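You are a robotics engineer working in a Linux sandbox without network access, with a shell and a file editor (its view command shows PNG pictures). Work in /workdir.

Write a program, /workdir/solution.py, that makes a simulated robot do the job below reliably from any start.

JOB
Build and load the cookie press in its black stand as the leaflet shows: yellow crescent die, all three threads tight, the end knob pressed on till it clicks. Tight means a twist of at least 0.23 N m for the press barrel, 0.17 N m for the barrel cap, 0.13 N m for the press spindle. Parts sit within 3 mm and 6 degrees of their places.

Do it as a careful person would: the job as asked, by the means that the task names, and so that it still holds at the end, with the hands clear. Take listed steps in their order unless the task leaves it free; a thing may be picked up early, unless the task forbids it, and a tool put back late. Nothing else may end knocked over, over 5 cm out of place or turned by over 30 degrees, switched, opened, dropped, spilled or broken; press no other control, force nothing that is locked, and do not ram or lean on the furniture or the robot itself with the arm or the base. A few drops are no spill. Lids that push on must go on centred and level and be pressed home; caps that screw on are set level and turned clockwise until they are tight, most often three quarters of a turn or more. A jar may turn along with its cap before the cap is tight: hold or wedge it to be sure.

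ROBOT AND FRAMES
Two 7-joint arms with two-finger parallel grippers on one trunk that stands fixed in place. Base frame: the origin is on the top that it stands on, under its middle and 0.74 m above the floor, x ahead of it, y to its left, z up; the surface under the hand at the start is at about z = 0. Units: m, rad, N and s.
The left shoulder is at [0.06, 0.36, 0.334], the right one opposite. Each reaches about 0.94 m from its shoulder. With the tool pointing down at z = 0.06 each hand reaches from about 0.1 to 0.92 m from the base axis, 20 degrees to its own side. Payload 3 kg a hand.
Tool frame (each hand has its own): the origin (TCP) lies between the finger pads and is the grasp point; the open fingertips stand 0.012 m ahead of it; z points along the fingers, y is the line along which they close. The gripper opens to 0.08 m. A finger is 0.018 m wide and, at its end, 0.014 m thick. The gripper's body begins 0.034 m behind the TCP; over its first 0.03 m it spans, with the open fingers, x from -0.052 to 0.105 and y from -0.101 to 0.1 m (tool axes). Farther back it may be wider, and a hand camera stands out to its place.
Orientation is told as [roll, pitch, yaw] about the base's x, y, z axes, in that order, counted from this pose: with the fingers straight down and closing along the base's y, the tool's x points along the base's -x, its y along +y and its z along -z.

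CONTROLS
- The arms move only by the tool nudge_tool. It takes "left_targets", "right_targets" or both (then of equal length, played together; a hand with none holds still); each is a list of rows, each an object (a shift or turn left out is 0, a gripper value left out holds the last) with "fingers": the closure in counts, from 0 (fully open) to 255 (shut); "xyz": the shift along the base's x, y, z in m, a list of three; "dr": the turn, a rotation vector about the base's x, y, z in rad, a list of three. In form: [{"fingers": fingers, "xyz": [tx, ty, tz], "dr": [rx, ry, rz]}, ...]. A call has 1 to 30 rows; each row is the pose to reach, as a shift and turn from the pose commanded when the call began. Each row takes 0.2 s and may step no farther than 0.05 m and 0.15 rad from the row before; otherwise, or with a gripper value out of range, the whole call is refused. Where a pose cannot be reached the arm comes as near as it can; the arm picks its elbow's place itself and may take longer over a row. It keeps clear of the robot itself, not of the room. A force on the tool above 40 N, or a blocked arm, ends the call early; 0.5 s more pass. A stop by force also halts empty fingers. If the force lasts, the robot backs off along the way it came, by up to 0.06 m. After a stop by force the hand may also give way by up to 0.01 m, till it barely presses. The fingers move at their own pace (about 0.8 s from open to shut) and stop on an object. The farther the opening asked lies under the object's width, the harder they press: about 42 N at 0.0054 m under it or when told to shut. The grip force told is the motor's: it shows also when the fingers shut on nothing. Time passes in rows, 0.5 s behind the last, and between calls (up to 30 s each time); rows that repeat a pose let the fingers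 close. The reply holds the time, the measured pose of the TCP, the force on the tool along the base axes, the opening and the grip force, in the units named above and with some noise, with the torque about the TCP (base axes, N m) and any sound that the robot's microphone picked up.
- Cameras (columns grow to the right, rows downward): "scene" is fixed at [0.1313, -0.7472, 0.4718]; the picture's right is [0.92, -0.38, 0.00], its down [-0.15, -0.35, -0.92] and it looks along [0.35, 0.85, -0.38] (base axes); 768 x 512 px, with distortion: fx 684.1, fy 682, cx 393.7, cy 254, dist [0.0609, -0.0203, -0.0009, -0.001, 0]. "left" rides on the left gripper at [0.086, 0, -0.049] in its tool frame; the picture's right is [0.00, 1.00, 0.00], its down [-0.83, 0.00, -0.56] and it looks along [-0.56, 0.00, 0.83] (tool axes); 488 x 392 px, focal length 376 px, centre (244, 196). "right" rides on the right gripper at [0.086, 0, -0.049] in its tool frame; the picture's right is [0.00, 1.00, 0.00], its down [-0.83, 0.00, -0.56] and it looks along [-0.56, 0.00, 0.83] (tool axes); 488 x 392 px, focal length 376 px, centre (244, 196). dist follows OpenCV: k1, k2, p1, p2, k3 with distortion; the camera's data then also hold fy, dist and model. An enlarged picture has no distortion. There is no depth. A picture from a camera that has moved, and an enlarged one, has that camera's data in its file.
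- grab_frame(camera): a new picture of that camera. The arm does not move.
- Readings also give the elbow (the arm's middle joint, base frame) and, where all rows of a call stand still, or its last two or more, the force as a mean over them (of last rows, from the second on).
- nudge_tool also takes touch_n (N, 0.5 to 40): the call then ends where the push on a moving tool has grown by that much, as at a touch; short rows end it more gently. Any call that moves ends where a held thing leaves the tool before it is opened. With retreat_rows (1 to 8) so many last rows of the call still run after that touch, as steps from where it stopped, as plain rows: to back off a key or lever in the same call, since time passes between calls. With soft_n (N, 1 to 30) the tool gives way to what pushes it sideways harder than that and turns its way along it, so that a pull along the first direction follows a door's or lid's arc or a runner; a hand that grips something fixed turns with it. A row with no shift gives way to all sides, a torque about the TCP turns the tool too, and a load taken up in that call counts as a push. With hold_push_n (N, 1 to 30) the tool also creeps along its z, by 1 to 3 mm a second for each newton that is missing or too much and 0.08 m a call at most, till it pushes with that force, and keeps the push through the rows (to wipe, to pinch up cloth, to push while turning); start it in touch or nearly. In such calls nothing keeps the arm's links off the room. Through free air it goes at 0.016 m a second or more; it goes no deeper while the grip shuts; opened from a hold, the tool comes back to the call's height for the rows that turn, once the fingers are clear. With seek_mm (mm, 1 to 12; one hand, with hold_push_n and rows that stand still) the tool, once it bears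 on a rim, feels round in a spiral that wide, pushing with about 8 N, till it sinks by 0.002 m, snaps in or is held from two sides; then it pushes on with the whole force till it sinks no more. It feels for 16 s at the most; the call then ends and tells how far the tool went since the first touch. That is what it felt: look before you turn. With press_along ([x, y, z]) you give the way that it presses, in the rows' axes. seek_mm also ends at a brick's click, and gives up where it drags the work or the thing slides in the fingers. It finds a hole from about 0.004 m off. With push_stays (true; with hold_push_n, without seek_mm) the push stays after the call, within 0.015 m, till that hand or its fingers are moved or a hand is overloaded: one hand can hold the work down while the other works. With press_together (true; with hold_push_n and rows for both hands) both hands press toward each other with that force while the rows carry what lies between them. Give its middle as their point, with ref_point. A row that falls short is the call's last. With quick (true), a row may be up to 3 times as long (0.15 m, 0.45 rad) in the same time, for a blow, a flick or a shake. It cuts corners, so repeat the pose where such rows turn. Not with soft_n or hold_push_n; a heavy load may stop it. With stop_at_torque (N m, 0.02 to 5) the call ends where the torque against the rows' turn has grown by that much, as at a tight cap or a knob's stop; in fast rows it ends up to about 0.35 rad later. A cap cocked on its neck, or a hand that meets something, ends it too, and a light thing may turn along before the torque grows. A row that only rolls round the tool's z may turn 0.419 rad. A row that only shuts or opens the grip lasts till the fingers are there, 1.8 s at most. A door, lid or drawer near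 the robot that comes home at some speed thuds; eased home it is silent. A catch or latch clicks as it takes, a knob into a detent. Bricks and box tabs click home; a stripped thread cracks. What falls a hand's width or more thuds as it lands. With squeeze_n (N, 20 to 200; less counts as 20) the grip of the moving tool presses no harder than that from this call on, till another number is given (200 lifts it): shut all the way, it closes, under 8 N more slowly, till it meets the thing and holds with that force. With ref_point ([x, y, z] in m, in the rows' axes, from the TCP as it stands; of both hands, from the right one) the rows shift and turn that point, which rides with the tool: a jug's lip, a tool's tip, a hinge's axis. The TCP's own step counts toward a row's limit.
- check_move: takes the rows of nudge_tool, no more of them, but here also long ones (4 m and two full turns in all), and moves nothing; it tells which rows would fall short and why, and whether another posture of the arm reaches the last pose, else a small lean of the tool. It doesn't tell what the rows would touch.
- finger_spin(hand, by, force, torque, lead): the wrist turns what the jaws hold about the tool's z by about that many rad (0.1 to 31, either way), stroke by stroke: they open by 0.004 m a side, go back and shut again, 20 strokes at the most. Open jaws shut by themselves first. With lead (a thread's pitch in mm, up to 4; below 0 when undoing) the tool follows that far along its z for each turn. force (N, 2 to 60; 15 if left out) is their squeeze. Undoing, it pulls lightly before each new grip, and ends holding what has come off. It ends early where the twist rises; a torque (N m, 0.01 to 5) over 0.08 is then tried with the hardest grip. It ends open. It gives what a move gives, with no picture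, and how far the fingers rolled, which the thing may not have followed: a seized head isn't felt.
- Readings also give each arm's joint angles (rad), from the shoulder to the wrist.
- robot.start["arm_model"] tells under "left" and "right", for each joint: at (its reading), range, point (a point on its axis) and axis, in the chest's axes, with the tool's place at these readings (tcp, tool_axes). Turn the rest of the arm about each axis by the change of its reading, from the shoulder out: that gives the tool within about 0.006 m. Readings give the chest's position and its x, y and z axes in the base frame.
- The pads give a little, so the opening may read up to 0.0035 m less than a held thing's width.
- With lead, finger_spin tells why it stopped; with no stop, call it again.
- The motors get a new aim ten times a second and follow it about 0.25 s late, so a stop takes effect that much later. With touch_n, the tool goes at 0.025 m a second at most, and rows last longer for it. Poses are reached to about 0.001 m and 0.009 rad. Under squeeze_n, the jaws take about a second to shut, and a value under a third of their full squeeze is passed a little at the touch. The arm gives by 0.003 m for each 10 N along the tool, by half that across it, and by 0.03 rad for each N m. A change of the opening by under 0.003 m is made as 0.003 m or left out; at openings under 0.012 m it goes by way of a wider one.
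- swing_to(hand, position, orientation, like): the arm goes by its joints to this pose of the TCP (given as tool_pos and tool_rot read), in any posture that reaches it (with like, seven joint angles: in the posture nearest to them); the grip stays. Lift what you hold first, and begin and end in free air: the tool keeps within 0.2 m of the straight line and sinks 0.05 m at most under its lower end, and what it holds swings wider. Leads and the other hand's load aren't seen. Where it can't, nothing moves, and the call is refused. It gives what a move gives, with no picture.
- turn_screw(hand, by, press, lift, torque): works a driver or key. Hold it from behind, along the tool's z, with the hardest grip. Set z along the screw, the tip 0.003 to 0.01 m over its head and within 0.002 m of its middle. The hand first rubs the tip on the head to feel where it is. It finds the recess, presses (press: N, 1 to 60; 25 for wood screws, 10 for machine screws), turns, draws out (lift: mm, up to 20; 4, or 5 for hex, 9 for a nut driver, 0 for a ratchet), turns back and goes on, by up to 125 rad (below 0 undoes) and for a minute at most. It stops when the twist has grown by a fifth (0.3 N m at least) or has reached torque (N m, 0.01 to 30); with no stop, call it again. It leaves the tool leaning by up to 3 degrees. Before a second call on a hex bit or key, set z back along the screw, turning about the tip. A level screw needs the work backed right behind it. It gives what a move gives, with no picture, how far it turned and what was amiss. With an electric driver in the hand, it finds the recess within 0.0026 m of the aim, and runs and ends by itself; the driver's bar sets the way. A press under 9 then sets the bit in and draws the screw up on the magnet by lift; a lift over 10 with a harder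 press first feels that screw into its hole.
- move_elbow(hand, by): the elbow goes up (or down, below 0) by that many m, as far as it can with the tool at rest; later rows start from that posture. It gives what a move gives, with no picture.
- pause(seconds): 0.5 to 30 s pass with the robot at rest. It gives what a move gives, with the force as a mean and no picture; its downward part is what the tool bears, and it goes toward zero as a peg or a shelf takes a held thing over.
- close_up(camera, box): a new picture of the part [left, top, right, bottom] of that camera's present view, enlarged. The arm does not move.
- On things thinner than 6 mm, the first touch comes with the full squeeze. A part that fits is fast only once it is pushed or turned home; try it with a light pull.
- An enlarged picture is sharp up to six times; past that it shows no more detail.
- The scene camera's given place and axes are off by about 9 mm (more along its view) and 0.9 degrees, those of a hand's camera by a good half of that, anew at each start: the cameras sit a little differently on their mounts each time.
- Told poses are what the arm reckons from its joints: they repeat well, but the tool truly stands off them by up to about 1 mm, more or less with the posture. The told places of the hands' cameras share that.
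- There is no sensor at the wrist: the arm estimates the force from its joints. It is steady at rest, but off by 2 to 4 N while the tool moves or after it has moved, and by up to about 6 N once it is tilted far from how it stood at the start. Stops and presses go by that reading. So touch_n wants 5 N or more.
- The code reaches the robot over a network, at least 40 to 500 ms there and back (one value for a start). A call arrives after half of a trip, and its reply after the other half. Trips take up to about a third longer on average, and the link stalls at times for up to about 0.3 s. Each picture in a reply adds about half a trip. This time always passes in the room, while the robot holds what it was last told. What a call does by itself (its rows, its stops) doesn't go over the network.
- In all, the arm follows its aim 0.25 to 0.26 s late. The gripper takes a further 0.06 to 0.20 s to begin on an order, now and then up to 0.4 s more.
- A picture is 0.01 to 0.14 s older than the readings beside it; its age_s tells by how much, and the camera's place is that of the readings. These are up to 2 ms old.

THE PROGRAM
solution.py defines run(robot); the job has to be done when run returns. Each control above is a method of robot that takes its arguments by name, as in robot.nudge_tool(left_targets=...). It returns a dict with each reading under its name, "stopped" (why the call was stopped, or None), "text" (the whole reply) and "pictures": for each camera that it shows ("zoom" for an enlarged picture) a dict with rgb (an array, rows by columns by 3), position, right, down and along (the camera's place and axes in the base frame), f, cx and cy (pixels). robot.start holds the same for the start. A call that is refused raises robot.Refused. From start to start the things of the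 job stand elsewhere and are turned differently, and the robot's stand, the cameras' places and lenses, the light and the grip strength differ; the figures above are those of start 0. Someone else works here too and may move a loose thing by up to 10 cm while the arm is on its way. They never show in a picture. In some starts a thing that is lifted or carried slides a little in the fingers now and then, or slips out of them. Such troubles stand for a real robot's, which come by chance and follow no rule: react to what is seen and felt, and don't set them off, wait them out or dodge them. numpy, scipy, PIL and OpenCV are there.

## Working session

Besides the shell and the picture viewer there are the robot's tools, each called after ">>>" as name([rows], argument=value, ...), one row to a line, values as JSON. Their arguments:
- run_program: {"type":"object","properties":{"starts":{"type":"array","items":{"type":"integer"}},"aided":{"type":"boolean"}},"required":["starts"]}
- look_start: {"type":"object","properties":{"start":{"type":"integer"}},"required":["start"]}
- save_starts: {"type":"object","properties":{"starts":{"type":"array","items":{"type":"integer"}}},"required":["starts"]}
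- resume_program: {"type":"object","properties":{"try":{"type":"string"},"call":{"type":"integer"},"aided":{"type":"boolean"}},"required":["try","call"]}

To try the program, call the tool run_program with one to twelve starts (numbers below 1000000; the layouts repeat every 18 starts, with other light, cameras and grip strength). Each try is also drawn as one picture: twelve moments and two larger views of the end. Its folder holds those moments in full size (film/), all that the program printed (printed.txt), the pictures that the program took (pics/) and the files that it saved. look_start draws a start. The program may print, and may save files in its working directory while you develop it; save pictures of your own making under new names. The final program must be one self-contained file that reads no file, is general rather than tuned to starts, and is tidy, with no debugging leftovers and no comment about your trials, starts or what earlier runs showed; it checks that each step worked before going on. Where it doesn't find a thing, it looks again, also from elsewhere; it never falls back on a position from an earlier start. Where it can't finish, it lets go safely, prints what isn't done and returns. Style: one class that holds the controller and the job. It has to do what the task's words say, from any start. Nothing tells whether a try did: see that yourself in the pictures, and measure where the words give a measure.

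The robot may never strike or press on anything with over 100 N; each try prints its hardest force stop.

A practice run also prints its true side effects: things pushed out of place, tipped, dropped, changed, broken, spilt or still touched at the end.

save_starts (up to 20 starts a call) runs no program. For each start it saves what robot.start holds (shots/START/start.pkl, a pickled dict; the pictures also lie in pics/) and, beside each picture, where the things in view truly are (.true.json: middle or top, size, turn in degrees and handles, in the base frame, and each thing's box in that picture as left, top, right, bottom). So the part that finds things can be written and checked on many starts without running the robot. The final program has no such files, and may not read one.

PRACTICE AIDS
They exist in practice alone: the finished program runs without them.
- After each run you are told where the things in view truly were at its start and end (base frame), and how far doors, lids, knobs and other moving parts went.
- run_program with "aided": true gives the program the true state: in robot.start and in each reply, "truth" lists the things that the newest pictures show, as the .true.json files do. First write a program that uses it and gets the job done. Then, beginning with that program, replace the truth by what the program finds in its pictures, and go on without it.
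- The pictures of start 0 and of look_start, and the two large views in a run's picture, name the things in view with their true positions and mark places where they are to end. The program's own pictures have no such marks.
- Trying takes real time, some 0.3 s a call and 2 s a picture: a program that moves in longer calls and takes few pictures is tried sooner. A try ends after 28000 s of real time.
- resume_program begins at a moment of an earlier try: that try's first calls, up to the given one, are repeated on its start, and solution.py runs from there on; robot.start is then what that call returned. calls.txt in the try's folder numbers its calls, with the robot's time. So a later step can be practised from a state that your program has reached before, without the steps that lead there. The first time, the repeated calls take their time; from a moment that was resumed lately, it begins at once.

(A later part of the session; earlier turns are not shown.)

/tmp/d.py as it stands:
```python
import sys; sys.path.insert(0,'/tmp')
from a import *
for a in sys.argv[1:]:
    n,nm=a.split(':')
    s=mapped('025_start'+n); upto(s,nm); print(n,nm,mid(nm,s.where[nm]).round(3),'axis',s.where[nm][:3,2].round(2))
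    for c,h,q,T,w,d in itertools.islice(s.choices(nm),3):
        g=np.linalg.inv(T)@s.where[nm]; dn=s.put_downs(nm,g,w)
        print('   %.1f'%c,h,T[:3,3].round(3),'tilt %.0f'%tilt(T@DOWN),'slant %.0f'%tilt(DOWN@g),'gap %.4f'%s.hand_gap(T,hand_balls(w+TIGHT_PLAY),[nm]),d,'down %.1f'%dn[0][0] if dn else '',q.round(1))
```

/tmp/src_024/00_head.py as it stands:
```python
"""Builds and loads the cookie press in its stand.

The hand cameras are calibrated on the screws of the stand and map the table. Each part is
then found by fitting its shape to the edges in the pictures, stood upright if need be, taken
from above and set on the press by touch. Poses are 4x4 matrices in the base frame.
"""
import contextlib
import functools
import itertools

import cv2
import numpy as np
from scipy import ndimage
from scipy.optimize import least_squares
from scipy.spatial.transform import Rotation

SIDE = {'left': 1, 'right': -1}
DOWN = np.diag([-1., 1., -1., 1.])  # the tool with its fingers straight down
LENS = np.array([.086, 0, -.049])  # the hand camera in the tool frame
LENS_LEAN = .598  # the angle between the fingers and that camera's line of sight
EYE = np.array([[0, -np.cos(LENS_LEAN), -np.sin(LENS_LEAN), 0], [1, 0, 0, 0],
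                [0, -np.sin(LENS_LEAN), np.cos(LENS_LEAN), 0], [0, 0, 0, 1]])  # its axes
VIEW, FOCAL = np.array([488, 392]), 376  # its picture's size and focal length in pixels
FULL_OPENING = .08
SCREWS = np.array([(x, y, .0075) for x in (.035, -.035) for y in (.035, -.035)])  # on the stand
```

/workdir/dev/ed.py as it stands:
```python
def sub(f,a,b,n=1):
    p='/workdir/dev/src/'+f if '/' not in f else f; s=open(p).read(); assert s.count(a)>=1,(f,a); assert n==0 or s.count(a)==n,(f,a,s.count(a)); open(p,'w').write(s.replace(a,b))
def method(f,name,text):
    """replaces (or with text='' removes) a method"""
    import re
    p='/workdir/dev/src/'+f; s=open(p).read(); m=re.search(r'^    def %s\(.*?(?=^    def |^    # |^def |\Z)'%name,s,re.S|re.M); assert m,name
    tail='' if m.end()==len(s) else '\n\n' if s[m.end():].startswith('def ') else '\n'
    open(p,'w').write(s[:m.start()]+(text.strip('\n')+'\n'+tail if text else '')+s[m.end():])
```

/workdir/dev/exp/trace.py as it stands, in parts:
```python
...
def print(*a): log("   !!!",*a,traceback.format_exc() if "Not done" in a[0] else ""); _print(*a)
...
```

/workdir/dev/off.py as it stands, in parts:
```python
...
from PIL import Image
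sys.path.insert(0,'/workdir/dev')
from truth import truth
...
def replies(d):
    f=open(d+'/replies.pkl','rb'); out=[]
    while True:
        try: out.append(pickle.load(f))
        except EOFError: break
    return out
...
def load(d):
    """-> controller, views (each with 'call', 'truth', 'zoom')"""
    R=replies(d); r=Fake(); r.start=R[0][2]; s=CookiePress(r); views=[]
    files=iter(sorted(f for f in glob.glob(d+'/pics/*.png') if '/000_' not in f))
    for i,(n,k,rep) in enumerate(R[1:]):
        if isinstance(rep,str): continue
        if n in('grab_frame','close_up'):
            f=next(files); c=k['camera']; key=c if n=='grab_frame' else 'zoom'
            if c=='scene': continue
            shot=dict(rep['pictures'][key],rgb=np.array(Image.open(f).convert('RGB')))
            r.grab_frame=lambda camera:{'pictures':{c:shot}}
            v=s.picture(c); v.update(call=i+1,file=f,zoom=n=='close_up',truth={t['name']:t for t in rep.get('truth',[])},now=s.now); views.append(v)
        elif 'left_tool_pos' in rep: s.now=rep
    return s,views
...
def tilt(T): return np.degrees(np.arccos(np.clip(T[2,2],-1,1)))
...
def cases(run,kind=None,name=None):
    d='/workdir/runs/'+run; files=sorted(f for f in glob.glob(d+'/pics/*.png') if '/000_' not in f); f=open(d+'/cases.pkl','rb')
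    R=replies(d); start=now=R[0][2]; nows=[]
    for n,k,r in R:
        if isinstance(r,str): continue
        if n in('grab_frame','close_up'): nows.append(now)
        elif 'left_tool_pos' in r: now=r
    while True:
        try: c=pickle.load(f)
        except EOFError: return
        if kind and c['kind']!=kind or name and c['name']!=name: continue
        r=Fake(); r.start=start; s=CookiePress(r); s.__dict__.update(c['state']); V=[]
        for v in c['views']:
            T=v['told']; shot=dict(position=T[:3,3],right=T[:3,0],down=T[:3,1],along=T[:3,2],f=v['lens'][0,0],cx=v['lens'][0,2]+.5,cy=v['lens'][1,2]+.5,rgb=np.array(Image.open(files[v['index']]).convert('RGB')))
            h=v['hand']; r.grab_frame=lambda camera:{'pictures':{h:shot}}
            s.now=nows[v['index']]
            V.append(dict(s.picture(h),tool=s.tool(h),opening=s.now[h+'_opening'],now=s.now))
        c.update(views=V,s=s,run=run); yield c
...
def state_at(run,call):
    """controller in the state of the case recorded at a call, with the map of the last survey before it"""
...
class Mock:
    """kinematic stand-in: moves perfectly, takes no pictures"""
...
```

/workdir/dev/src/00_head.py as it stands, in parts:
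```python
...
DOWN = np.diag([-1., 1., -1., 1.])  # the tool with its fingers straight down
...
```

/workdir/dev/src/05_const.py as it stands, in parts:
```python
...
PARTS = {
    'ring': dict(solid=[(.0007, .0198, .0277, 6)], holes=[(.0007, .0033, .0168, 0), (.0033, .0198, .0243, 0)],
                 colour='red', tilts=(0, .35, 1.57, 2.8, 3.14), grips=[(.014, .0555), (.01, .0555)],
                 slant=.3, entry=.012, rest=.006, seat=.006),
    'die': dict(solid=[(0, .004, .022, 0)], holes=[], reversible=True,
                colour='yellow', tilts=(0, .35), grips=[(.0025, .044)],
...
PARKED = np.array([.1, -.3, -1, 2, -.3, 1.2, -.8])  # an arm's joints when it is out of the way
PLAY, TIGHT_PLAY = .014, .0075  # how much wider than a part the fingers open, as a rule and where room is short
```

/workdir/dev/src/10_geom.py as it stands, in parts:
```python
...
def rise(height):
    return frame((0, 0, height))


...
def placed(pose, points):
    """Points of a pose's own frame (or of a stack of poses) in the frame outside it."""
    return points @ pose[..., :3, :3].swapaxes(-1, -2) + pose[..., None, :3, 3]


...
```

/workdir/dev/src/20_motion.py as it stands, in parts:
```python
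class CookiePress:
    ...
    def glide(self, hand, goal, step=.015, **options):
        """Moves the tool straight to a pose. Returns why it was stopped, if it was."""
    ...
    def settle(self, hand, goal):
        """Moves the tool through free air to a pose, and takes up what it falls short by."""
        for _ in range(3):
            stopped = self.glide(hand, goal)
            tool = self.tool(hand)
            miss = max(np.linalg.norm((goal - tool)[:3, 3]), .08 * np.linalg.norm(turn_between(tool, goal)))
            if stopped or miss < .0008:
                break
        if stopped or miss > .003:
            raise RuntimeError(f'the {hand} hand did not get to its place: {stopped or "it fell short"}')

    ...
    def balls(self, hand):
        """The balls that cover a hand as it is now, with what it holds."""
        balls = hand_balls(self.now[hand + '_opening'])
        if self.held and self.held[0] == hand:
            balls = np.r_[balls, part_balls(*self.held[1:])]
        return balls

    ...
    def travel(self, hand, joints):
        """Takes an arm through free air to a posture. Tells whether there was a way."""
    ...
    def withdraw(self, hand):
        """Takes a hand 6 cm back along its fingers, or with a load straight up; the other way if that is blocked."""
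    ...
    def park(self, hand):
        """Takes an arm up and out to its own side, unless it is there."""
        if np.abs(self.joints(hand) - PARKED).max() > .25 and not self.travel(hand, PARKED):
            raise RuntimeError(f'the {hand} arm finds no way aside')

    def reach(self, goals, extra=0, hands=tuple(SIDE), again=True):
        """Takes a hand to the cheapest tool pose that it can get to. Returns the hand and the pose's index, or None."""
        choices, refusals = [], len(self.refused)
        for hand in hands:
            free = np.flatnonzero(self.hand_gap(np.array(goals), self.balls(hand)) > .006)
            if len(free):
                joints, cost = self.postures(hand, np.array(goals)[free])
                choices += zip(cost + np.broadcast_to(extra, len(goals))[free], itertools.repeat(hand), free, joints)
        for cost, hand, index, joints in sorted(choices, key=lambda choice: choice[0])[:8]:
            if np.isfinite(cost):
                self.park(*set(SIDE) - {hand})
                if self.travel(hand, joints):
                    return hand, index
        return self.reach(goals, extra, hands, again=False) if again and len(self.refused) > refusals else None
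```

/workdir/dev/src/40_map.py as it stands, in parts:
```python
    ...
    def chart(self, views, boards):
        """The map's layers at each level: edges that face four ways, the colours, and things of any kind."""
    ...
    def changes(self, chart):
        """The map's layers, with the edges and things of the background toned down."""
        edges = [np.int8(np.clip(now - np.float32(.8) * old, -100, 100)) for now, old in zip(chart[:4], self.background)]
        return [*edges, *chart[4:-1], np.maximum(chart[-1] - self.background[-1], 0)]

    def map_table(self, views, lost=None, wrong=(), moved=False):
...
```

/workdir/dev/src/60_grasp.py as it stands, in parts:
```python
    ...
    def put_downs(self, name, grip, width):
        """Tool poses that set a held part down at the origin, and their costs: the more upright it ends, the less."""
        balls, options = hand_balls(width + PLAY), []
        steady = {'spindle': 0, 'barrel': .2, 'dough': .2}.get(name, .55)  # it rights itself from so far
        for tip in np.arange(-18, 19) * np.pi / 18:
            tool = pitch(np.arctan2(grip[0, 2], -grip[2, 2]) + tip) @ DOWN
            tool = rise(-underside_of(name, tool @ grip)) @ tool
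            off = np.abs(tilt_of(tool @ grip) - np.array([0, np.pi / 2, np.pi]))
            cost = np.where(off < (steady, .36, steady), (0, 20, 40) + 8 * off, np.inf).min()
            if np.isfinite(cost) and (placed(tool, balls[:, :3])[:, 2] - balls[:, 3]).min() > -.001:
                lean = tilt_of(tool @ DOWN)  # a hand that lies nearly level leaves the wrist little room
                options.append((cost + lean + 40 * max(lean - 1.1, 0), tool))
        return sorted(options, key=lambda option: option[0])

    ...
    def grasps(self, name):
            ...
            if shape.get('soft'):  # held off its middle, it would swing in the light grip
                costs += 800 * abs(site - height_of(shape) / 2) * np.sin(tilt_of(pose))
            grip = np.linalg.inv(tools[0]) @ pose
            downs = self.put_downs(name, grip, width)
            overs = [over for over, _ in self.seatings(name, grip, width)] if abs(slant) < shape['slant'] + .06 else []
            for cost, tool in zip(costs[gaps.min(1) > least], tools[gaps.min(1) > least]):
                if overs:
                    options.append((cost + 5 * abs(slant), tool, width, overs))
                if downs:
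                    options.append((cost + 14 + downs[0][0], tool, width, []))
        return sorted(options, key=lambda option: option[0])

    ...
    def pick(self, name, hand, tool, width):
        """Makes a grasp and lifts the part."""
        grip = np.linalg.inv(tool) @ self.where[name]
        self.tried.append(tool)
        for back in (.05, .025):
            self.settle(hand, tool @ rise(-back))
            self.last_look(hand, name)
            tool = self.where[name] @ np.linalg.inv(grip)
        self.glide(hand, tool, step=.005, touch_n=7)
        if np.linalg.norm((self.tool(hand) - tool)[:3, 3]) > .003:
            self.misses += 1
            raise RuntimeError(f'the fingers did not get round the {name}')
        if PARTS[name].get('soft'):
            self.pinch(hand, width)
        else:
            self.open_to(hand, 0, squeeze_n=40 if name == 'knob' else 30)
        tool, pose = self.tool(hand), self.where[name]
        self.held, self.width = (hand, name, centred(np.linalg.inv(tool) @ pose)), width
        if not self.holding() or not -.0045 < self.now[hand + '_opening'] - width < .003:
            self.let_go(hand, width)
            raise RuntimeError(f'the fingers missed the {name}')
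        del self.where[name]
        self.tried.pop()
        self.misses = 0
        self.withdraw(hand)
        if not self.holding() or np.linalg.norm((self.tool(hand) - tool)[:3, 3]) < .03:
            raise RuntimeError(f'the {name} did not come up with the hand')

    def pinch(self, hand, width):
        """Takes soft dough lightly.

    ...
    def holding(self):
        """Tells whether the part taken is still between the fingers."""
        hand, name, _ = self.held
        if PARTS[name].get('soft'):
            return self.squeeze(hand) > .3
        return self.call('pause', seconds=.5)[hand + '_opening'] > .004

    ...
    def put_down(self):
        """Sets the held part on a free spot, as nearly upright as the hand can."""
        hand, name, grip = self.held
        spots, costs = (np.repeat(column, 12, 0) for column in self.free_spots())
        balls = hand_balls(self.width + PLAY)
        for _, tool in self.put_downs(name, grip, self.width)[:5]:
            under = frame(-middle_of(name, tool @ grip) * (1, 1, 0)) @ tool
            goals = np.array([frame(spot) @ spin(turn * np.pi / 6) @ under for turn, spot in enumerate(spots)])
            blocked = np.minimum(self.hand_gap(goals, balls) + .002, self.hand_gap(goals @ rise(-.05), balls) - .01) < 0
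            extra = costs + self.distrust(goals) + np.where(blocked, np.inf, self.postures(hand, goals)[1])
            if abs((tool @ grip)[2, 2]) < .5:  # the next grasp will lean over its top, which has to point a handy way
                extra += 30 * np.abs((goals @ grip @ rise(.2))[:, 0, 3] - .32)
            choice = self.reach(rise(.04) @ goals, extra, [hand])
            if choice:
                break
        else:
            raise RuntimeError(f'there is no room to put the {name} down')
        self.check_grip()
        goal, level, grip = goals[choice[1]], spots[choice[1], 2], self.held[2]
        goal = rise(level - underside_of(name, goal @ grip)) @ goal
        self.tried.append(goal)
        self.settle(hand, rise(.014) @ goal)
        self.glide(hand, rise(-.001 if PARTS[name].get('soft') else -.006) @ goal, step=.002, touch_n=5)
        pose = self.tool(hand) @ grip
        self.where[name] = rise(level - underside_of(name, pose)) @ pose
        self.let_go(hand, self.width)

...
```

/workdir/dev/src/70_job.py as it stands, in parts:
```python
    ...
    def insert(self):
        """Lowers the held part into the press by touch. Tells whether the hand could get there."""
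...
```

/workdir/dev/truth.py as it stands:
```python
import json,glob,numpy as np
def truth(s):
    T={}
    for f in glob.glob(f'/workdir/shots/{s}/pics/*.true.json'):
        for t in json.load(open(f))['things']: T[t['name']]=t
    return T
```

```bash
cd /workdir; grep -c REFUSED runs/03[0-7]*/log.txt | grep -v ":0"; python - <<'E'
import sys; sys.path.insert(0,'/workdir/dev')
from off import *
R=replies('/workdir/runs/037_start126')
for i in range(480,495):
    n,k,r=R[i]
    if isinstance(r,str): print(i,n,k['hand'],np.round(k['position'],3),np.round(k['like'],2),r); continue
    print(i,n,k.get('hand'),r.get('left_tool_pos'),r.get('left_joint angles'),(r.get('stopped') or '')[:60])
E
```

```text
runs/030_start29/log.txt:8
runs/030_start34/log.txt:1
runs/031_start40/log.txt:1
runs/034_start37/log.txt:12
runs/034_start43/log.txt:1
runs/034_start45/log.txt:5
runs/034_start46/log.txt:2
runs/034_start47/log.txt:6
runs/034_start50/log.txt:80
runs/036_start109/log.txt:10
runs/036_start112/log.txt:14
runs/036_start113/log.txt:1
runs/036_start114/log.txt:14
runs/036_start116/log.txt:1
runs/036_start121/log.txt:12
runs/036_start129/log.txt:2
runs/037_start112/log.txt:15
runs/037_start113/log.txt:1
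runs/037_start118/log.txt:1
runs/037_start119/log.txt:4
runs/037_start126/log.txt:3
runs/037_start127/log.txt:1
runs/037_start128/log.txt:8
runs/037_start131/log.txt:1
480 swing_to left [0.2833, -0.2094, 0.1988] [1.037, 0.33, 0.204, 2.014, -0.368, 0.77, 1.485] 
481 close_up None None None 
482 swing_to left [0.6453, 0.3008, 0.3696] [0.45, 0.012, -0.281, 2.009, -0.332, 0.981, 0.34] 
483 swing_to left [0.3421, 0.8189, 0.4343] [0.079, -0.288, -0.986, 1.998, -0.283, 1.197, -0.813] 
484 swing_to right [0.3425, 0.8188, 0.4343] [0.079, -0.286, -0.984, 1.998, -0.284, 1.197, -0.813] 
485 close_up None None None 
486 swing_to right [0.3426, 0.8187, 0.4343] [0.079, -0.286, -0.984, 1.998, -0.284, 1.197, -0.813] 
487 nudge_tool None [0.3425, 0.8188, 0.4342] [0.079, -0.286, -0.984, 1.998, -0.284, 1.197, -0.813] 
488 swing_to left [0.5653, 0.3941, 0.3546] [0.34, -0.199, -0.365, 2.243, -0.19, 1.007, -0.733] 
489 swing_to left [0.3613, -0.2092, 0.1926] [0.824, 0.456, 0.286, 1.833, -0.166, 0.873, -0.651] 
490 swing_to left [0.3604, -0.2097, 0.1528] [0.833, 0.52, 0.276, 1.845, -0.194, 0.798, -0.632] 
491 nudge_tool None [0.3612, -0.2106, 0.1429] [0.831, 0.545, 0.276, 1.836, -0.195, 0.791, -0.641] 
492 close_up None None None 
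493 nudge_tool None [0.3599, -0.2093, 0.117] [0.843, 0.583, 0.26, 1.848, -0.218, 0.735, -0.614] 
494 nudge_tool None [0.361, -0.2097, 0.1179] [0.841, 0.583, 0.262, 1.845, -0.216, 0.737, -0.616] 
```

```bash
cd /workdir; python - <<'E'
import sys; sys.path.insert(0,'/workdir/dev')
from off import *
R=replies('/workdir/runs/037_start126')
for i in range(211,222):
    n,k,r=R[i]
    if isinstance(r,str): print(i,n,k['hand'],np.round(k['position'],3),np.round(k['like'],2),r); continue
    print(i,n,k.get('hand'),r.get('left_tool_pos'),r.get('left_joint angles'),(r.get('stopped') or '')[:60])
for run in ('037_start112','037_start128'):
    R=replies('/workdir/runs/'+run); now=None
    for i,(n,k,r) in enumerate(R):
        if isinstance(r,str): print(run,i,k['hand'],now[k['hand']+'_tool_pos'],np.round(now[k['hand']+'_joint angles'],1),'->',np.round(k['position'],3),np.round(k['like'],1),r[:50])
        elif 'left_tool_pos' in r: now=r
E
```

```text
211 nudge_tool None [0.1962, 0.0633, 0.0658] [1.066, 0.642, 0.23, 2.11, -0.351, 1.637, -0.005] 
212 nudge_tool None [0.1953, 0.0073, 0.0868] [1.101, 0.698, 0.246, 1.915, -0.326, 1.775, -0.019] 
213 nudge_tool None [0.1951, -0.0491, 0.1078] [1.143, 0.782, 0.251, 1.684, -0.316, 1.923, -0.033] 
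214 swing_to left [ 0.195 -0.049  0.198] [ 1.13  0.62  0.27  1.71 -0.29  2.06 -0.07] it found no way there; nothing moved
215 nudge_tool None [0.1948, -0.1048, 0.1291] [0.628, 1.422, 1.251, 1.3, -0.88, 2.459, 0.468] 
216 swing_to left [0.3304, -0.1497, 0.3799] [0.614, 0.068, 0.482, 1.869, -0.033, 1.216, 0.105] 
217 swing_to left [0.6107, 0.3341, 0.4474] [0.323, -0.115, -0.223, 1.936, -0.166, 1.206, -0.347] 
218 swing_to left [0.3417, 0.8178, 0.4337] [0.068, -0.293, -0.976, 2.005, -0.283, 1.192, -0.812] 
219 swing_to right [0.3428, 0.8172, 0.4339] [0.068, -0.288, -0.972, 2.004, -0.286, 1.196, -0.81] 
220 swing_to right [0.3432, 0.8169, 0.434] [0.068, -0.288, -0.972, 2.004, -0.286, 1.196, -0.81] 
221 close_up None None None 
037_start112 159 right [0.3249, 0.2691, 0.1377] [1.  0.6 0.1 1.7 0.7 0.8 1.7] -> [ 0.235 -0.217  0.126] [ 0.9  0.2 -0.3  2.6  0.1  1.4 -3.1] it found no way there; nothing moved
037_start112 160 right [0.3249, 0.2691, 0.1377] [1.  0.6 0.1 1.7 0.7 0.8 1.7] -> [ 0.235 -0.153  0.126] [ 1.   0.3 -0.2  2.4  0.2  1.5 -3.1] it found no way there; nothing moved
037_start112 161 right [0.3249, 0.2691, 0.1377] [1.  0.6 0.1 1.7 0.7 0.8 1.7] -> [ 0.236 -0.157  0.126] [ 0.8  0.2 -0.3  2.6  0.5  1.4 -3. ] it found no way there; nothing moved
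037_start112 163 right [0.3262, 0.2682, 0.1759] [1.  0.6 0.1 1.7 0.7 0.9 1.8] -> [ 0.232 -0.214  0.126] [ 1.1  0.2 -0.2  2.6 -0.1  1.4 -3.2] it found no way there; nothing moved
037_start112 164 right [0.3262, 0.2682, 0.1759] [1.  0.6 0.1 1.7 0.7 0.9 1.8] -> [ 0.228 -0.149  0.126] [ 0.5  0.3  0.6  2.5 -0.5  1.5 -3.2] it found no way there; nothing moved
037_start112 165 right [0.3262, 0.2682, 0.1759] [1.  0.6 0.1 1.7 0.7 0.9 1.8] -> [ 0.228 -0.213  0.126] [ 0.5  0.1  0.6  2.7 -0.5  1.4 -3.3] it found no way there; nothing moved
037_start112 166 right [0.3262, 0.2682, 0.1759] [1.  0.6 0.1 1.7 0.7 0.9 1.8] -> [ 0.155 -0.048  0.118] [ 1.1  0.1 -0.3  2.8  1.2  1.2 -2.8] it found no way there; nothing moved
037_start112 167 right [0.3262, 0.2682, 0.1759] [1.  0.6 0.1 1.7 0.7 0.9 1.8] -> [ 0.152 -0.051  0.118] [ 1.1 -0.  -0.2  3.   1.8  1.  -2.9] it found no way there; nothing moved
037_start112 168 right [0.3262, 0.2682, 0.1759] [1.  0.6 0.1 1.7 0.7 0.9 1.8] -> [ 0.235 -0.217  0.126] [ 0.   0.2  0.6  2.6 -0.   1.4 -3. ] it found no way there; nothing moved
037_start112 169 right [0.3262, 0.2682, 0.1759] [1.  0.6 0.1 1.7 0.7 0.9 1.8] -> [ 0.235 -0.153  0.126] [ 0.1  0.3  0.6  2.4  0.1  1.5 -2.9] it found no way there; nothing moved
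037_start112 170 right [0.3262, 0.2682, 0.1759] [1.  0.6 0.1 1.7 0.7 0.9 1.8] -> [ 0.236 -0.157  0.126] [-0.   0.2  0.6  2.6  0.4  1.3 -2.9] it found no way there; nothing moved
037_start112 272 left [0.3263, -0.3379, 0.1643] [ 0.9  0.9  0.4  1.2 -0.1  1.2 -1.9] -> [ 0.248 -0.338  0.147] [ 1.   0.8  0.4  1.4 -0.3  1.  -1.9] it found no way there; nothing moved
037_start112 273 left [0.3263, -0.3379, 0.1643] [ 0.9  0.9  0.4  1.2 -0.1  1.2 -1.9] -> [ 0.248 -0.338  0.147] [ 1.   0.8  0.4  1.4 -0.3  1.  -2.1] it found no way there; nothing moved
037_start112 275 left [0.3263, -0.3379, 0.1642] [ 0.9  0.9  0.4  1.2 -0.1  1.2 -1.9] -> [ 0.248 -0.338  0.107] [ 1.1  0.8  0.3  1.4 -0.2  0.9 -0.6] it found no way there; nothing moved
037_start112 276 left [0.3263, -0.3379, 0.1642] [ 0.9  0.9  0.4  1.2 -0.1  1.2 -1.9] -> [ 0.248 -0.338  0.107] [ 1.   0.8  0.3  1.4 -0.3  0.9  1. ] it found no way there; nothing moved
037_start128 159 left [0.3664, 0.4217, 0.0925] [ 0.3  0.2 -0.4  2.5 -0.1  1.1  0.2] -> [0.201 0.082 0.206] [ 0.3  0.2  0.6  2.4  0.3  1.6 -2.8] it found no way there; nothing moved
037_start128 160 left [0.3664, 0.4217, 0.0925] [ 0.3  0.2 -0.4  2.5 -0.1  1.1  0.2] -> [0.167 0.128 0.206] [ 1.3  0.  -0.2  2.5  0.1  1.7 -3.1] it found no way there; nothing moved
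037_start128 161 left [0.3664, 0.4217, 0.0925] [ 0.3  0.2 -0.4  2.5 -0.1  1.1  0.2] -> [0.151 0.176 0.206] [ 0.4 -0.1  0.6  2.6  0.1  1.7 -3.2] it found no way there; nothing moved
037_start128 162 left [0.3664, 0.4217, 0.0925] [ 0.3  0.2 -0.4  2.5 -0.1  1.1  0.2] -> [0.17  0.132 0.206] [ 1.  -0.1 -0.3  2.7  0.5  1.5 -2.8] it found no way there; nothing moved
037_start128 163 left [0.3664, 0.4217, 0.0925] [ 0.3  0.2 -0.4  2.5 -0.1  1.1  0.2] -> [0.153 0.178 0.206] [ 1.2 -0.1 -0.3  2.7  0.2  1.6 -2.9] it found no way there; nothing moved
037_start128 164 left [0.3664, 0.4217, 0.0925] [ 0.3  0.2 -0.4  2.5 -0.1  1.1  0.2] -> [0.271 0.087 0.276] [ 0.9 -0.2 -0.4  2.6  0.8  1.5 -2.5] it found no way there; nothing moved
037_start128 165 left [0.3664, 0.4217, 0.0925] [ 0.3  0.2 -0.4  2.5 -0.1  1.1  0.2] -> [0.519 0.313 0.276] [ 0.1 -0.2 -0.3  2.6  1.4  0.9 -2.3] it found no way there; nothing moved
037_start128 166 left [0.3664, 0.4217, 0.0925] [ 0.3  0.2 -0.4  2.5 -0.1  1.1  0.2] -> [ 0.237 -0.007  0.276] [ 1.1 -0.4 -0.2  2.8  1.3  0.9 -2.3] it found no way there; nothing moved
```

```bash
cd /workdir; python - <<'E'
import sys; sys.path.insert(0,'dev')
from ed import *
sub('20_motion.py',"""            stopped = self.glide(hand, goal)
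            tool = self.tool(hand)""","""            stopped = self.glide(hand, goal, touch_n=12)
            tool = self.tool(hand)""")
sub('20_motion.py',"""and not self.travel(hand, PARKED):
            raise""","""and not self.travel(hand, PARKED):
            self.withdraw(hand)
            raise""")
sub('20_motion.py',"""        return self.reach(goals, extra, hands, again=False) if again and len(self.refused) > refusals else None
""","""        if again and len(self.refused) > refusals:  # the robot may mind where that arm stands now
            self.withdraw(self.refused[-1][0])
            return self.reach(goals, extra, hands, again=False)
        return None
""")
sub('40_map.py',"""        edges = [np.int8(np.clip(now - np.float32(.8) * old, -100, 100)) for now, old in zip(chart[:4], self.background)]
""","""        edges = [np.int8(np.clip(now - np.float32(.8) * old, -100, 100))
                 for now, old in zip(chart[:4], self.background)]
""")
sub('60_grasp.py',"""            cost = np.where(off < (steady, .36, steady), (0, 20, 40) + 8 * off, np.inf).min()
            if np.isfinite(cost) and (placed(tool, balls[:, :3])[:, 2] - balls[:, 3]).min() > -.001:
""","""            cost = np.where(off < (steady, .36, steady), (0, 20, 40) + 8 * off, TOPPLING + 30 * off[1]).min()
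            if (placed(tool, balls[:, :3])[:, 2] - balls[:, 3]).min() > -.001:
""")
sub('60_grasp.py',"""                if downs:
""","""                if downs and downs[0][0] < TOPPLING:
""")
sub('05_const.py',"""PLAY, TIGHT_PLAY =""","""TOPPLING = 100  # the cost of a last resort: to put a part down so that it tips over
PLAY, TIGHT_PLAY =""")
sub('60_grasp.py',"self.put_downs(name, grip, self.width)[:5]","self.put_downs(name, grip, self.width)[:8]")
sub('60_grasp.py',"""        self.settle(hand, rise(.014) @ goal)
        self.glide(hand, rise(-.001 if PARTS[name].get('soft') else -.006) @ goal, step=.002, touch_n=5)
""","""        if not self.glide(hand, rise(.014) @ goal, step=.003, touch_n=10):  # if it has slid, it gets there early
            self.glide(hand, rise(-.001 if PARTS[name].get('soft') else -.006) @ goal, step=.002, touch_n=5)
""")
sub('60_grasp.py',"""        if not self.holding() or np.linalg.norm((self.tool(hand) - tool)[:3, 3]) < .03:
            raise RuntimeError(f'the {name} did not come up with the hand')
""","""        if not self.holding() or np.linalg.norm((self.tool(hand) - tool)[:3, 3]) < .03:
            raise RuntimeError(f'the {name} did not come up with the hand')
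        if self.now[hand + '_opening'] < width - .006:
            raise RuntimeError(f'the {name} has slid in the fingers')
""")
E
cat > /tmp/a.py <<'E'
import sys; sys.path.insert(0,'/workdir/dev')
from off import *
s,c=state_at('037_start128',631)
s.held=c['before']
print([(round(x,1),round(tilt(t@DOWN))) for x,t in s.put_downs('spindle',s.held[2],s.width)][:9])
m=Mock(s); s.check_grip=lambda:None
t=time.time(); s.put_down(); print(m.log,s.where['spindle'],time.time()-t)
for n,sh in PARTS.items():
    g=np.linalg.inv(rise(sh['grips'][0][0])@DOWN@rise(-.007))
    print(n,[(round(x,1),round(tilt(t@DOWN))) for x,t in s.put_downs(n,g,sh['grips'][0][1])][:9])
E
python /tmp/a.py
```

```text
[(np.float64(116.8), 60), (np.float64(121.8), 50), (np.float64(121.8), 50), (np.float64(126.9), 40), (np.float64(126.9), 40), (np.float64(131.9), 30), (np.float64(131.9), 30), (np.float64(137.0), 20), (np.float64(137.0), 20)]
[('left', [np.float64(0.33070154387177114), np.float64(0.08074837724586037), np.float64(0.26402313489458384)]), ('left', [np.float64(0.19120015154571002), np.float64(-0.17145383058467778), np.float64(0.08670698196886634)])] [[-0.1289 -0.4831  0.866   0.1172]
 [ 0.9662 -0.2578 -0.     -0.172 ]
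 [ 0.2233  0.8368  0.5     0.0042]
 [ 0.      0.      0.      1.    ]] 0.6781644821166992
ring [(np.float64(0.0), 0), (np.float64(1.6), 10), (np.float64(1.6), 10), (np.float64(3.1), 20), (np.float64(3.1), 20), (np.float64(4.7), 30), (np.float64(4.7), 30), (np.float64(116.8), 60), (np.float64(121.8), 50)]
die [(np.float64(1.6), 10), (np.float64(1.6), 10), (np.float64(3.1), 20), (np.float64(3.1), 20), (np.float64(4.7), 30), (np.float64(4.7), 30), (np.float64(121.8), 50), (np.float64(126.9), 40)]
barrel [(np.float64(0.0), 0), (np.float64(1.6), 10), (np.float64(1.6), 10), (np.float64(28.9), 70), (np.float64(116.8), 60), (np.float64(121.8), 50), (np.float64(121.8), 50), (np.float64(126.9), 40), (np.float64(126.9), 40)]
dough [(np.float64(0.0), 0), (np.float64(1.6), 10), (np.float64(1.6), 10), (np.float64(116.8), 60), (np.float64(121.8), 50), (np.float64(126.9), 40), (np.float64(126.9), 40), (np.float64(131.9), 30), (np.float64(131.9), 30)]
piston [(np.float64(0.0), 0), (np.float64(1.6), 10), (np.float64(1.6), 10), (np.float64(3.1), 20), (np.float64(3.1), 20), (np.float64(4.7), 30), (np.float64(4.7), 30), (np.float64(116.8), 60), (np.float64(121.8), 50)]
cap [(np.float64(0.0), 0), (np.float64(1.6), 10), (np.float64(1.6), 10), (np.float64(3.1), 20), (np.float64(3.1), 20), (np.float64(4.7), 30), (np.float64(4.7), 30), (np.float64(116.8), 60), (np.float64(121.8), 50)]
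spindle [(np.float64(116.8), 60), (np.float64(121.8), 50), (np.float64(121.8), 50), (np.float64(126.9), 40), (np.float64(126.9), 40), (np.float64(131.9), 30), (np.float64(131.9), 30), (np.float64(137.0), 20), (np.float64(137.0), 20)]
handle [(np.float64(0.0), 0), (np.float64(1.6), 10), (np.float64(1.6), 10), (np.float64(3.1), 20), (np.float64(3.1), 20), (np.float64(4.7), 30), (np.float64(4.7), 30), (np.float64(28.9), 70), (np.float64(116.8), 60)]
knob [(np.float64(0.0), 0), (np.float64(1.6), 10), (np.float64(1.6), 10), (np.float64(3.1), 20), (np.float64(3.1), 20), (np.float64(4.7), 30), (np.float64(4.7), 30), (np.float64(121.8), 50), (np.float64(126.9), 40)]
```

```bash
cd /workdir; cat dev/src/00_head.py dev/src/10_geom.py
```

```text
"""Builds and loads the cookie press in its stand.

The arms and their cameras are calibrated on the screws of the stand, and the table is mapped.
Each part is then found by fitting its shape to the edges in the pictures, stood upright if
need be, set on the press by touch, and looked at there before the next one is fetched.
Poses are 4x4 matrices in the base frame.
"""
import contextlib
import functools
import heapq
import itertools

import cv2
import numpy as np
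from scipy import ndimage
from scipy.linalg import block_diag
from scipy.optimize import least_squares
from scipy.spatial.transform import Rotation

SIDE = {'left': 1, 'right': -1}
DOWN = np.diag([-1., 1., -1., 1.])  # the tool with its fingers straight down
LENS = np.array([.086, 0, -.049])  # the hand camera in the tool frame
LENS_LEAN = .598  # the angle between the fingers and that camera's line of sight
EYE = np.array([[0, -np.cos(LENS_LEAN), -np.sin(LENS_LEAN), 0], [1, 0, 0, 0],
                [0, -np.sin(LENS_LEAN), np.cos(LENS_LEAN), 0], [0, 0, 0, 1]])  # its axes
VIEW, FOCAL = np.array([488, 392]), 376  # its picture's size and focal length in pixels
FULL_OPENING = .08
SCREWS = np.array([(x, y, .0075) for x in (.035, -.035) for y in (.035, -.035)])  # on the stand


def frame(place=(0, 0, 0), turn=(0, 0, 0)):
    """The pose at a place, turned by a rotation vector."""
    pose = np.eye(4)
    pose[:3, :3] = cv2.Rodrigues(np.array(turn, float))[0]
    pose[:3, 3] = place
    return pose


def rise(height):
    return frame((0, 0, height))


def spin(angle):
    return frame(turn=(0, 0, angle))


def pitch(angle):
    return frame(turn=(0, angle, 0))


def placed(pose, points):
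    """Points of a pose's own frame (or of a stack of poses) in the frame outside it."""
    return points @ pose[..., :3, :3].swapaxes(-1, -2) + pose[..., None, :3, 3]


def turn_between(start, goal):
    return Rotation.from_matrix(goal[..., :3, :3] @ start[..., :3, :3].swapaxes(-1, -2)).as_rotvec()


def joint_distance(out, beyond):
    """The signed distance from a prism of what lies so far out from its sides and beyond its ends."""
    return np.where((out > 0) & (beyond > 0), np.hypot(out, beyond), np.maximum(out, beyond))


def prism_distance(prism, points):
    """The signed distance of points from a prism, given in the prism's own frame."""
    bottom, top, across, sides = prism
    x, y = np.abs(points[..., 0]), np.abs(points[..., 1])
    if sides == 4:
        out = np.maximum(x - across[0], y - across[1])
    elif sides == 6:
        out = np.maximum(x, x / 2 + y * .866) - across
    else:
        out = np.hypot(x, y) - across
    return joint_distance(out, np.maximum(bottom - points[..., 2], points[..., 2] - top))


def distance(prisms, pose, points):
    """The signed distance of points from a body of prisms at a pose."""
    inside = (points - pose[:3, 3]) @ pose[:3, :3]
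    return np.min([prism_distance(prism, inside) for prism in prisms], axis=0)


def finger_corners(opening):
    """Points on the edges of the two fingers in the tool frame."""
    return np.array([[(x, side * (opening / 2 + y), z) for x in (-.009, 0, .009)
                      for z, thick in ((.012, .014), (0, .016), (-.012, .022), (-.024, .027))
                      for y in (0, thick)] for side in (-1, 1)])


def hand_balls(opening):
    """Balls (x, y, z, radius) in the tool frame that cover the hand and its camera."""
    fingers = np.pad(finger_corners(opening).reshape(-1, 3), ((0, 0), (0, 1)))
    palm = [(x, y, -.042, .011) for x in (-.014, .014) for y in np.linspace(-.095, .095, 9)]
    body = [(0, y, z, .03) for y in np.linspace(-.078, .078, 5) for z in (-.064, -.085)]
    rest = [(-.04, 0, -.064, .025), (.05, 0, -.078, .018), (.085, 0, -.067, .029),
            (0, 0, -.145, .068), (0, 0, -.207, .065)]
    return np.concatenate([fingers, palm, body, rest])


def tones(rgb):
    """A picture's brightness, red over green and green over blue, as logarithms."""
    return cv2.GaussianBlur(np.log(np.float32(rgb) + 8), (0, 0), .8) @ np.float32([[0, 1, 0], [1, -1, 0], [0, 1, -1]]).T


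def view_pose(target, away, lean, yaw):
    """The tool pose whose camera looks at a target from so far away, leaning off the vertical."""
    tool = spin(yaw) @ pitch(LENS_LEAN - lean) @ DOWN
    sight = np.array([np.sin(lean) * np.cos(yaw), np.sin(lean) * np.sin(yaw), -np.cos(lean)])
    return frame(target - away * sight - tool[:3, :3] @ LENS) @ tool


def prism_edges(prism, eye, spacing):
    """Points along the edges of a prism, and their directions. A round one has its outline from an eye."""
    bottom, top, across, sides = prism
    if sides == 4:
        corners = np.array([(1, 1), (-1, 1), (-1, -1), (1, -1)]) * across
    else:
        count = sides or int(2 * np.pi * across / spacing) + 4
        angles = (np.arange(count) + .5) * 2 * np.pi / count
        corners = np.c_[np.cos(angles), np.sin(angles)] * across / np.cos(np.pi / count)
    uprights = corners
    if not sides:
        angles = np.arctan2(eye[1], eye[0]) + np.arccos(across / max(np.hypot(*eye[:2]), across)) * np.array([-1, 1])
        uprights = np.c_[np.cos(angles), np.sin(angles)] * across
    starts = np.concatenate([np.c_[corners, np.full(len(corners), z)] for z in (bottom, top)]
                            + [np.c_[uprights, np.full(len(uprights), bottom)]])
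    rim = np.c_[np.roll(corners, -1, 0) - corners, np.zeros(len(corners))]
    runs = np.concatenate([rim, rim, np.tile([0, 0, top - bottom], (len(uprights), 1))])
    lengths = np.linalg.norm(runs, axis=1)
    counts = np.maximum(np.int32(lengths / spacing), 1)
    edge = np.repeat(np.arange(len(runs)), counts)
    along = (np.arange(len(edge)) - (np.cumsum(counts) - counts)[edge] + .5) / counts[edge]
    return starts[edge] + runs[edge] * along[:, None], (runs / lengths[:, None])[edge]


def visible_edges(shape, eye, spacing):
    """The points and directions of a shape's edges that an eye sees, all in the shape's frame."""
    edges = ([prism_edges(prism, eye, spacing) for prism in shape['solid']]
             + [prism_edges(hole, eye, spacing * min(hole[2] / .012, 1)) for hole in shape['holes']])
    points, directions = (np.concatenate(column) for column in zip(*edges))
    sight = (eye - points) / np.linalg.norm(eye - points, axis=1, keepdims=True)
    rays = points + sight * np.r_[0, .0005, .0015:.058:.0028][:, None, None]
    depth = depth_in(shape, rays)
    seen = ((depth.min(0) > -.0001) | shape.get('clear', False)) & (np.abs(depth[0]) < .0001)
    if shape.get('domed'):  # above its underside, only its outline shows
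        seen &= (points[:, 2] < .003) | (depth_in(shape, 2 * points - rays).min(0) > -.0001)
    return points[seen], directions[seen]


def height_of(shape):
    return max(prism[1] for prism in shape['solid'])


def corners_of(prisms, spacing=.006):
    """Points on the edges of a body's prisms."""
    return np.concatenate([prism_edges(prism, np.array([1., 0, 0]), spacing)[0] for prism in prisms])


def depth_in(shape, points):
    """The signed distance of points from a shape with its holes, in the shape's frame."""
    return np.max([distance(shape['solid'], np.eye(4), points)]
                  + [-prism_distance(hole, points) for hole in shape['holes']], axis=0)


@functools.cache
def templates(name):
    """The ways in which a part may rest: poses over the origin, and the map's entries that speak for each.

    An entry is a layer of the map, a level and a shift in cells. There are three sets for each pose:
    the edges, the part's own colour, and the surroundings, which should not have that colour.
    """
    shape = PARTS[name]
    corners = corners_of(shape['solid'])
    spacing = len(corners) * .006 / 110
    cloud = np.random.default_rng(0).uniform(corners.min(0), corners.max(0), (4000, 3))
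    inner = cloud[depth_in(dict(shape, holes=[]) if name == 'barrel' else shape, cloud) < -.0006][:30]
    colour = 4 + COLOURS.index(shape['colour'])
    found = []
    for tilt in shape['tilts']:
        tipped = frame(turn=(tilt, 0, 0)) @ spin(np.pi / 6 * (shape['solid'][0][3] == 6)) @ rise(-height_of(shape) / 2)
        tipped = rise(-placed(tipped, corners)[:, 2].min()) @ tipped
        points, directions = visible_edges(shape, (np.array([0, 0, 3]) - tipped[:3, 3]) @ tipped[:3, :3], spacing)
        points, directions = placed(tipped, points), directions @ tipped[:3, :3].T
        points, directions = (column[np.abs(directions[:, 2]) < .8] for column in (points, directions))
        normals = np.cross(directions, (0, 0, 1))
        beside = np.r_[points + .006 * normals, points - .006 * normals]
        plumb = beside + np.arange(-.11, .11, .003)[:, None, None] * (0, 0, 1)
        outer = beside[distance(shape['solid'], tipped, plumb).min(0) > .003]
        outer = outer[::len(outer) // 24 + 1]
        alike = np.sin(tilt) < .1 and not shape['solid'][0][3]
        count = 1 if alike else int(800 * np.abs(points[:, :2]).max()) + 4
        for yaw in np.linspace(0, 2 * np.pi, count, endpoint=False):
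            layers = np.round((np.arctan2(normals[:, 1], normals[:, 0]) + yaw) * 4 / np.pi) % 4
            sets = []
            for layer, places in ((layers, points), (colour, placed(tipped, inner)), (-1, outer)):
                cells = np.round(placed(spin(yaw), places)[:, (2, 0, 1)] / (LEVEL, CELL, CELL))
                sets.append(np.int32(np.c_[np.broadcast_to(layer, len(cells)), cells]))
            found.append((spin(yaw) @ tipped, sets))
    return found


def middle_of(name, pose):
    return placed(pose, np.array([[0, 0, height_of(PARTS[name]) / 2]]))[0]


def underside_of(name, pose):
    return placed(pose, corners_of(PARTS[name]['solid']))[:, 2].min()


def tilt_of(pose):
    return np.arccos(np.clip(pose[..., 2, 2], -1, 1))


def reversed_pose(name, pose):
    """A part's pose, turned end for end about its middle."""
    return pose @ rise(height_of(PARTS[name])) @ frame(turn=(np.pi, 0, 0))


def part_balls(name, grip):
    """Balls in the tool frame on the edges of a part that is held at a pose."""
    return np.pad(placed(grip, corners_of(PARTS[name]['solid'], .015)), ((0, 0), (0, 1)))


def yaw_of(pose):
    return np.arctan2(pose[1, 0], pose[0, 0])


def centred(grip):
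    """A part's pose in the tool once the fingers have closed on it: its axis lies midway between them."""
    axis = grip[:3, 2] * (1, 0, 1)
    grip = frame(turn=np.cross(grip[:3, 2], axis / np.linalg.norm(axis))) @ grip
    return frame((0, -grip[1, 3], 0)) @ grip
```

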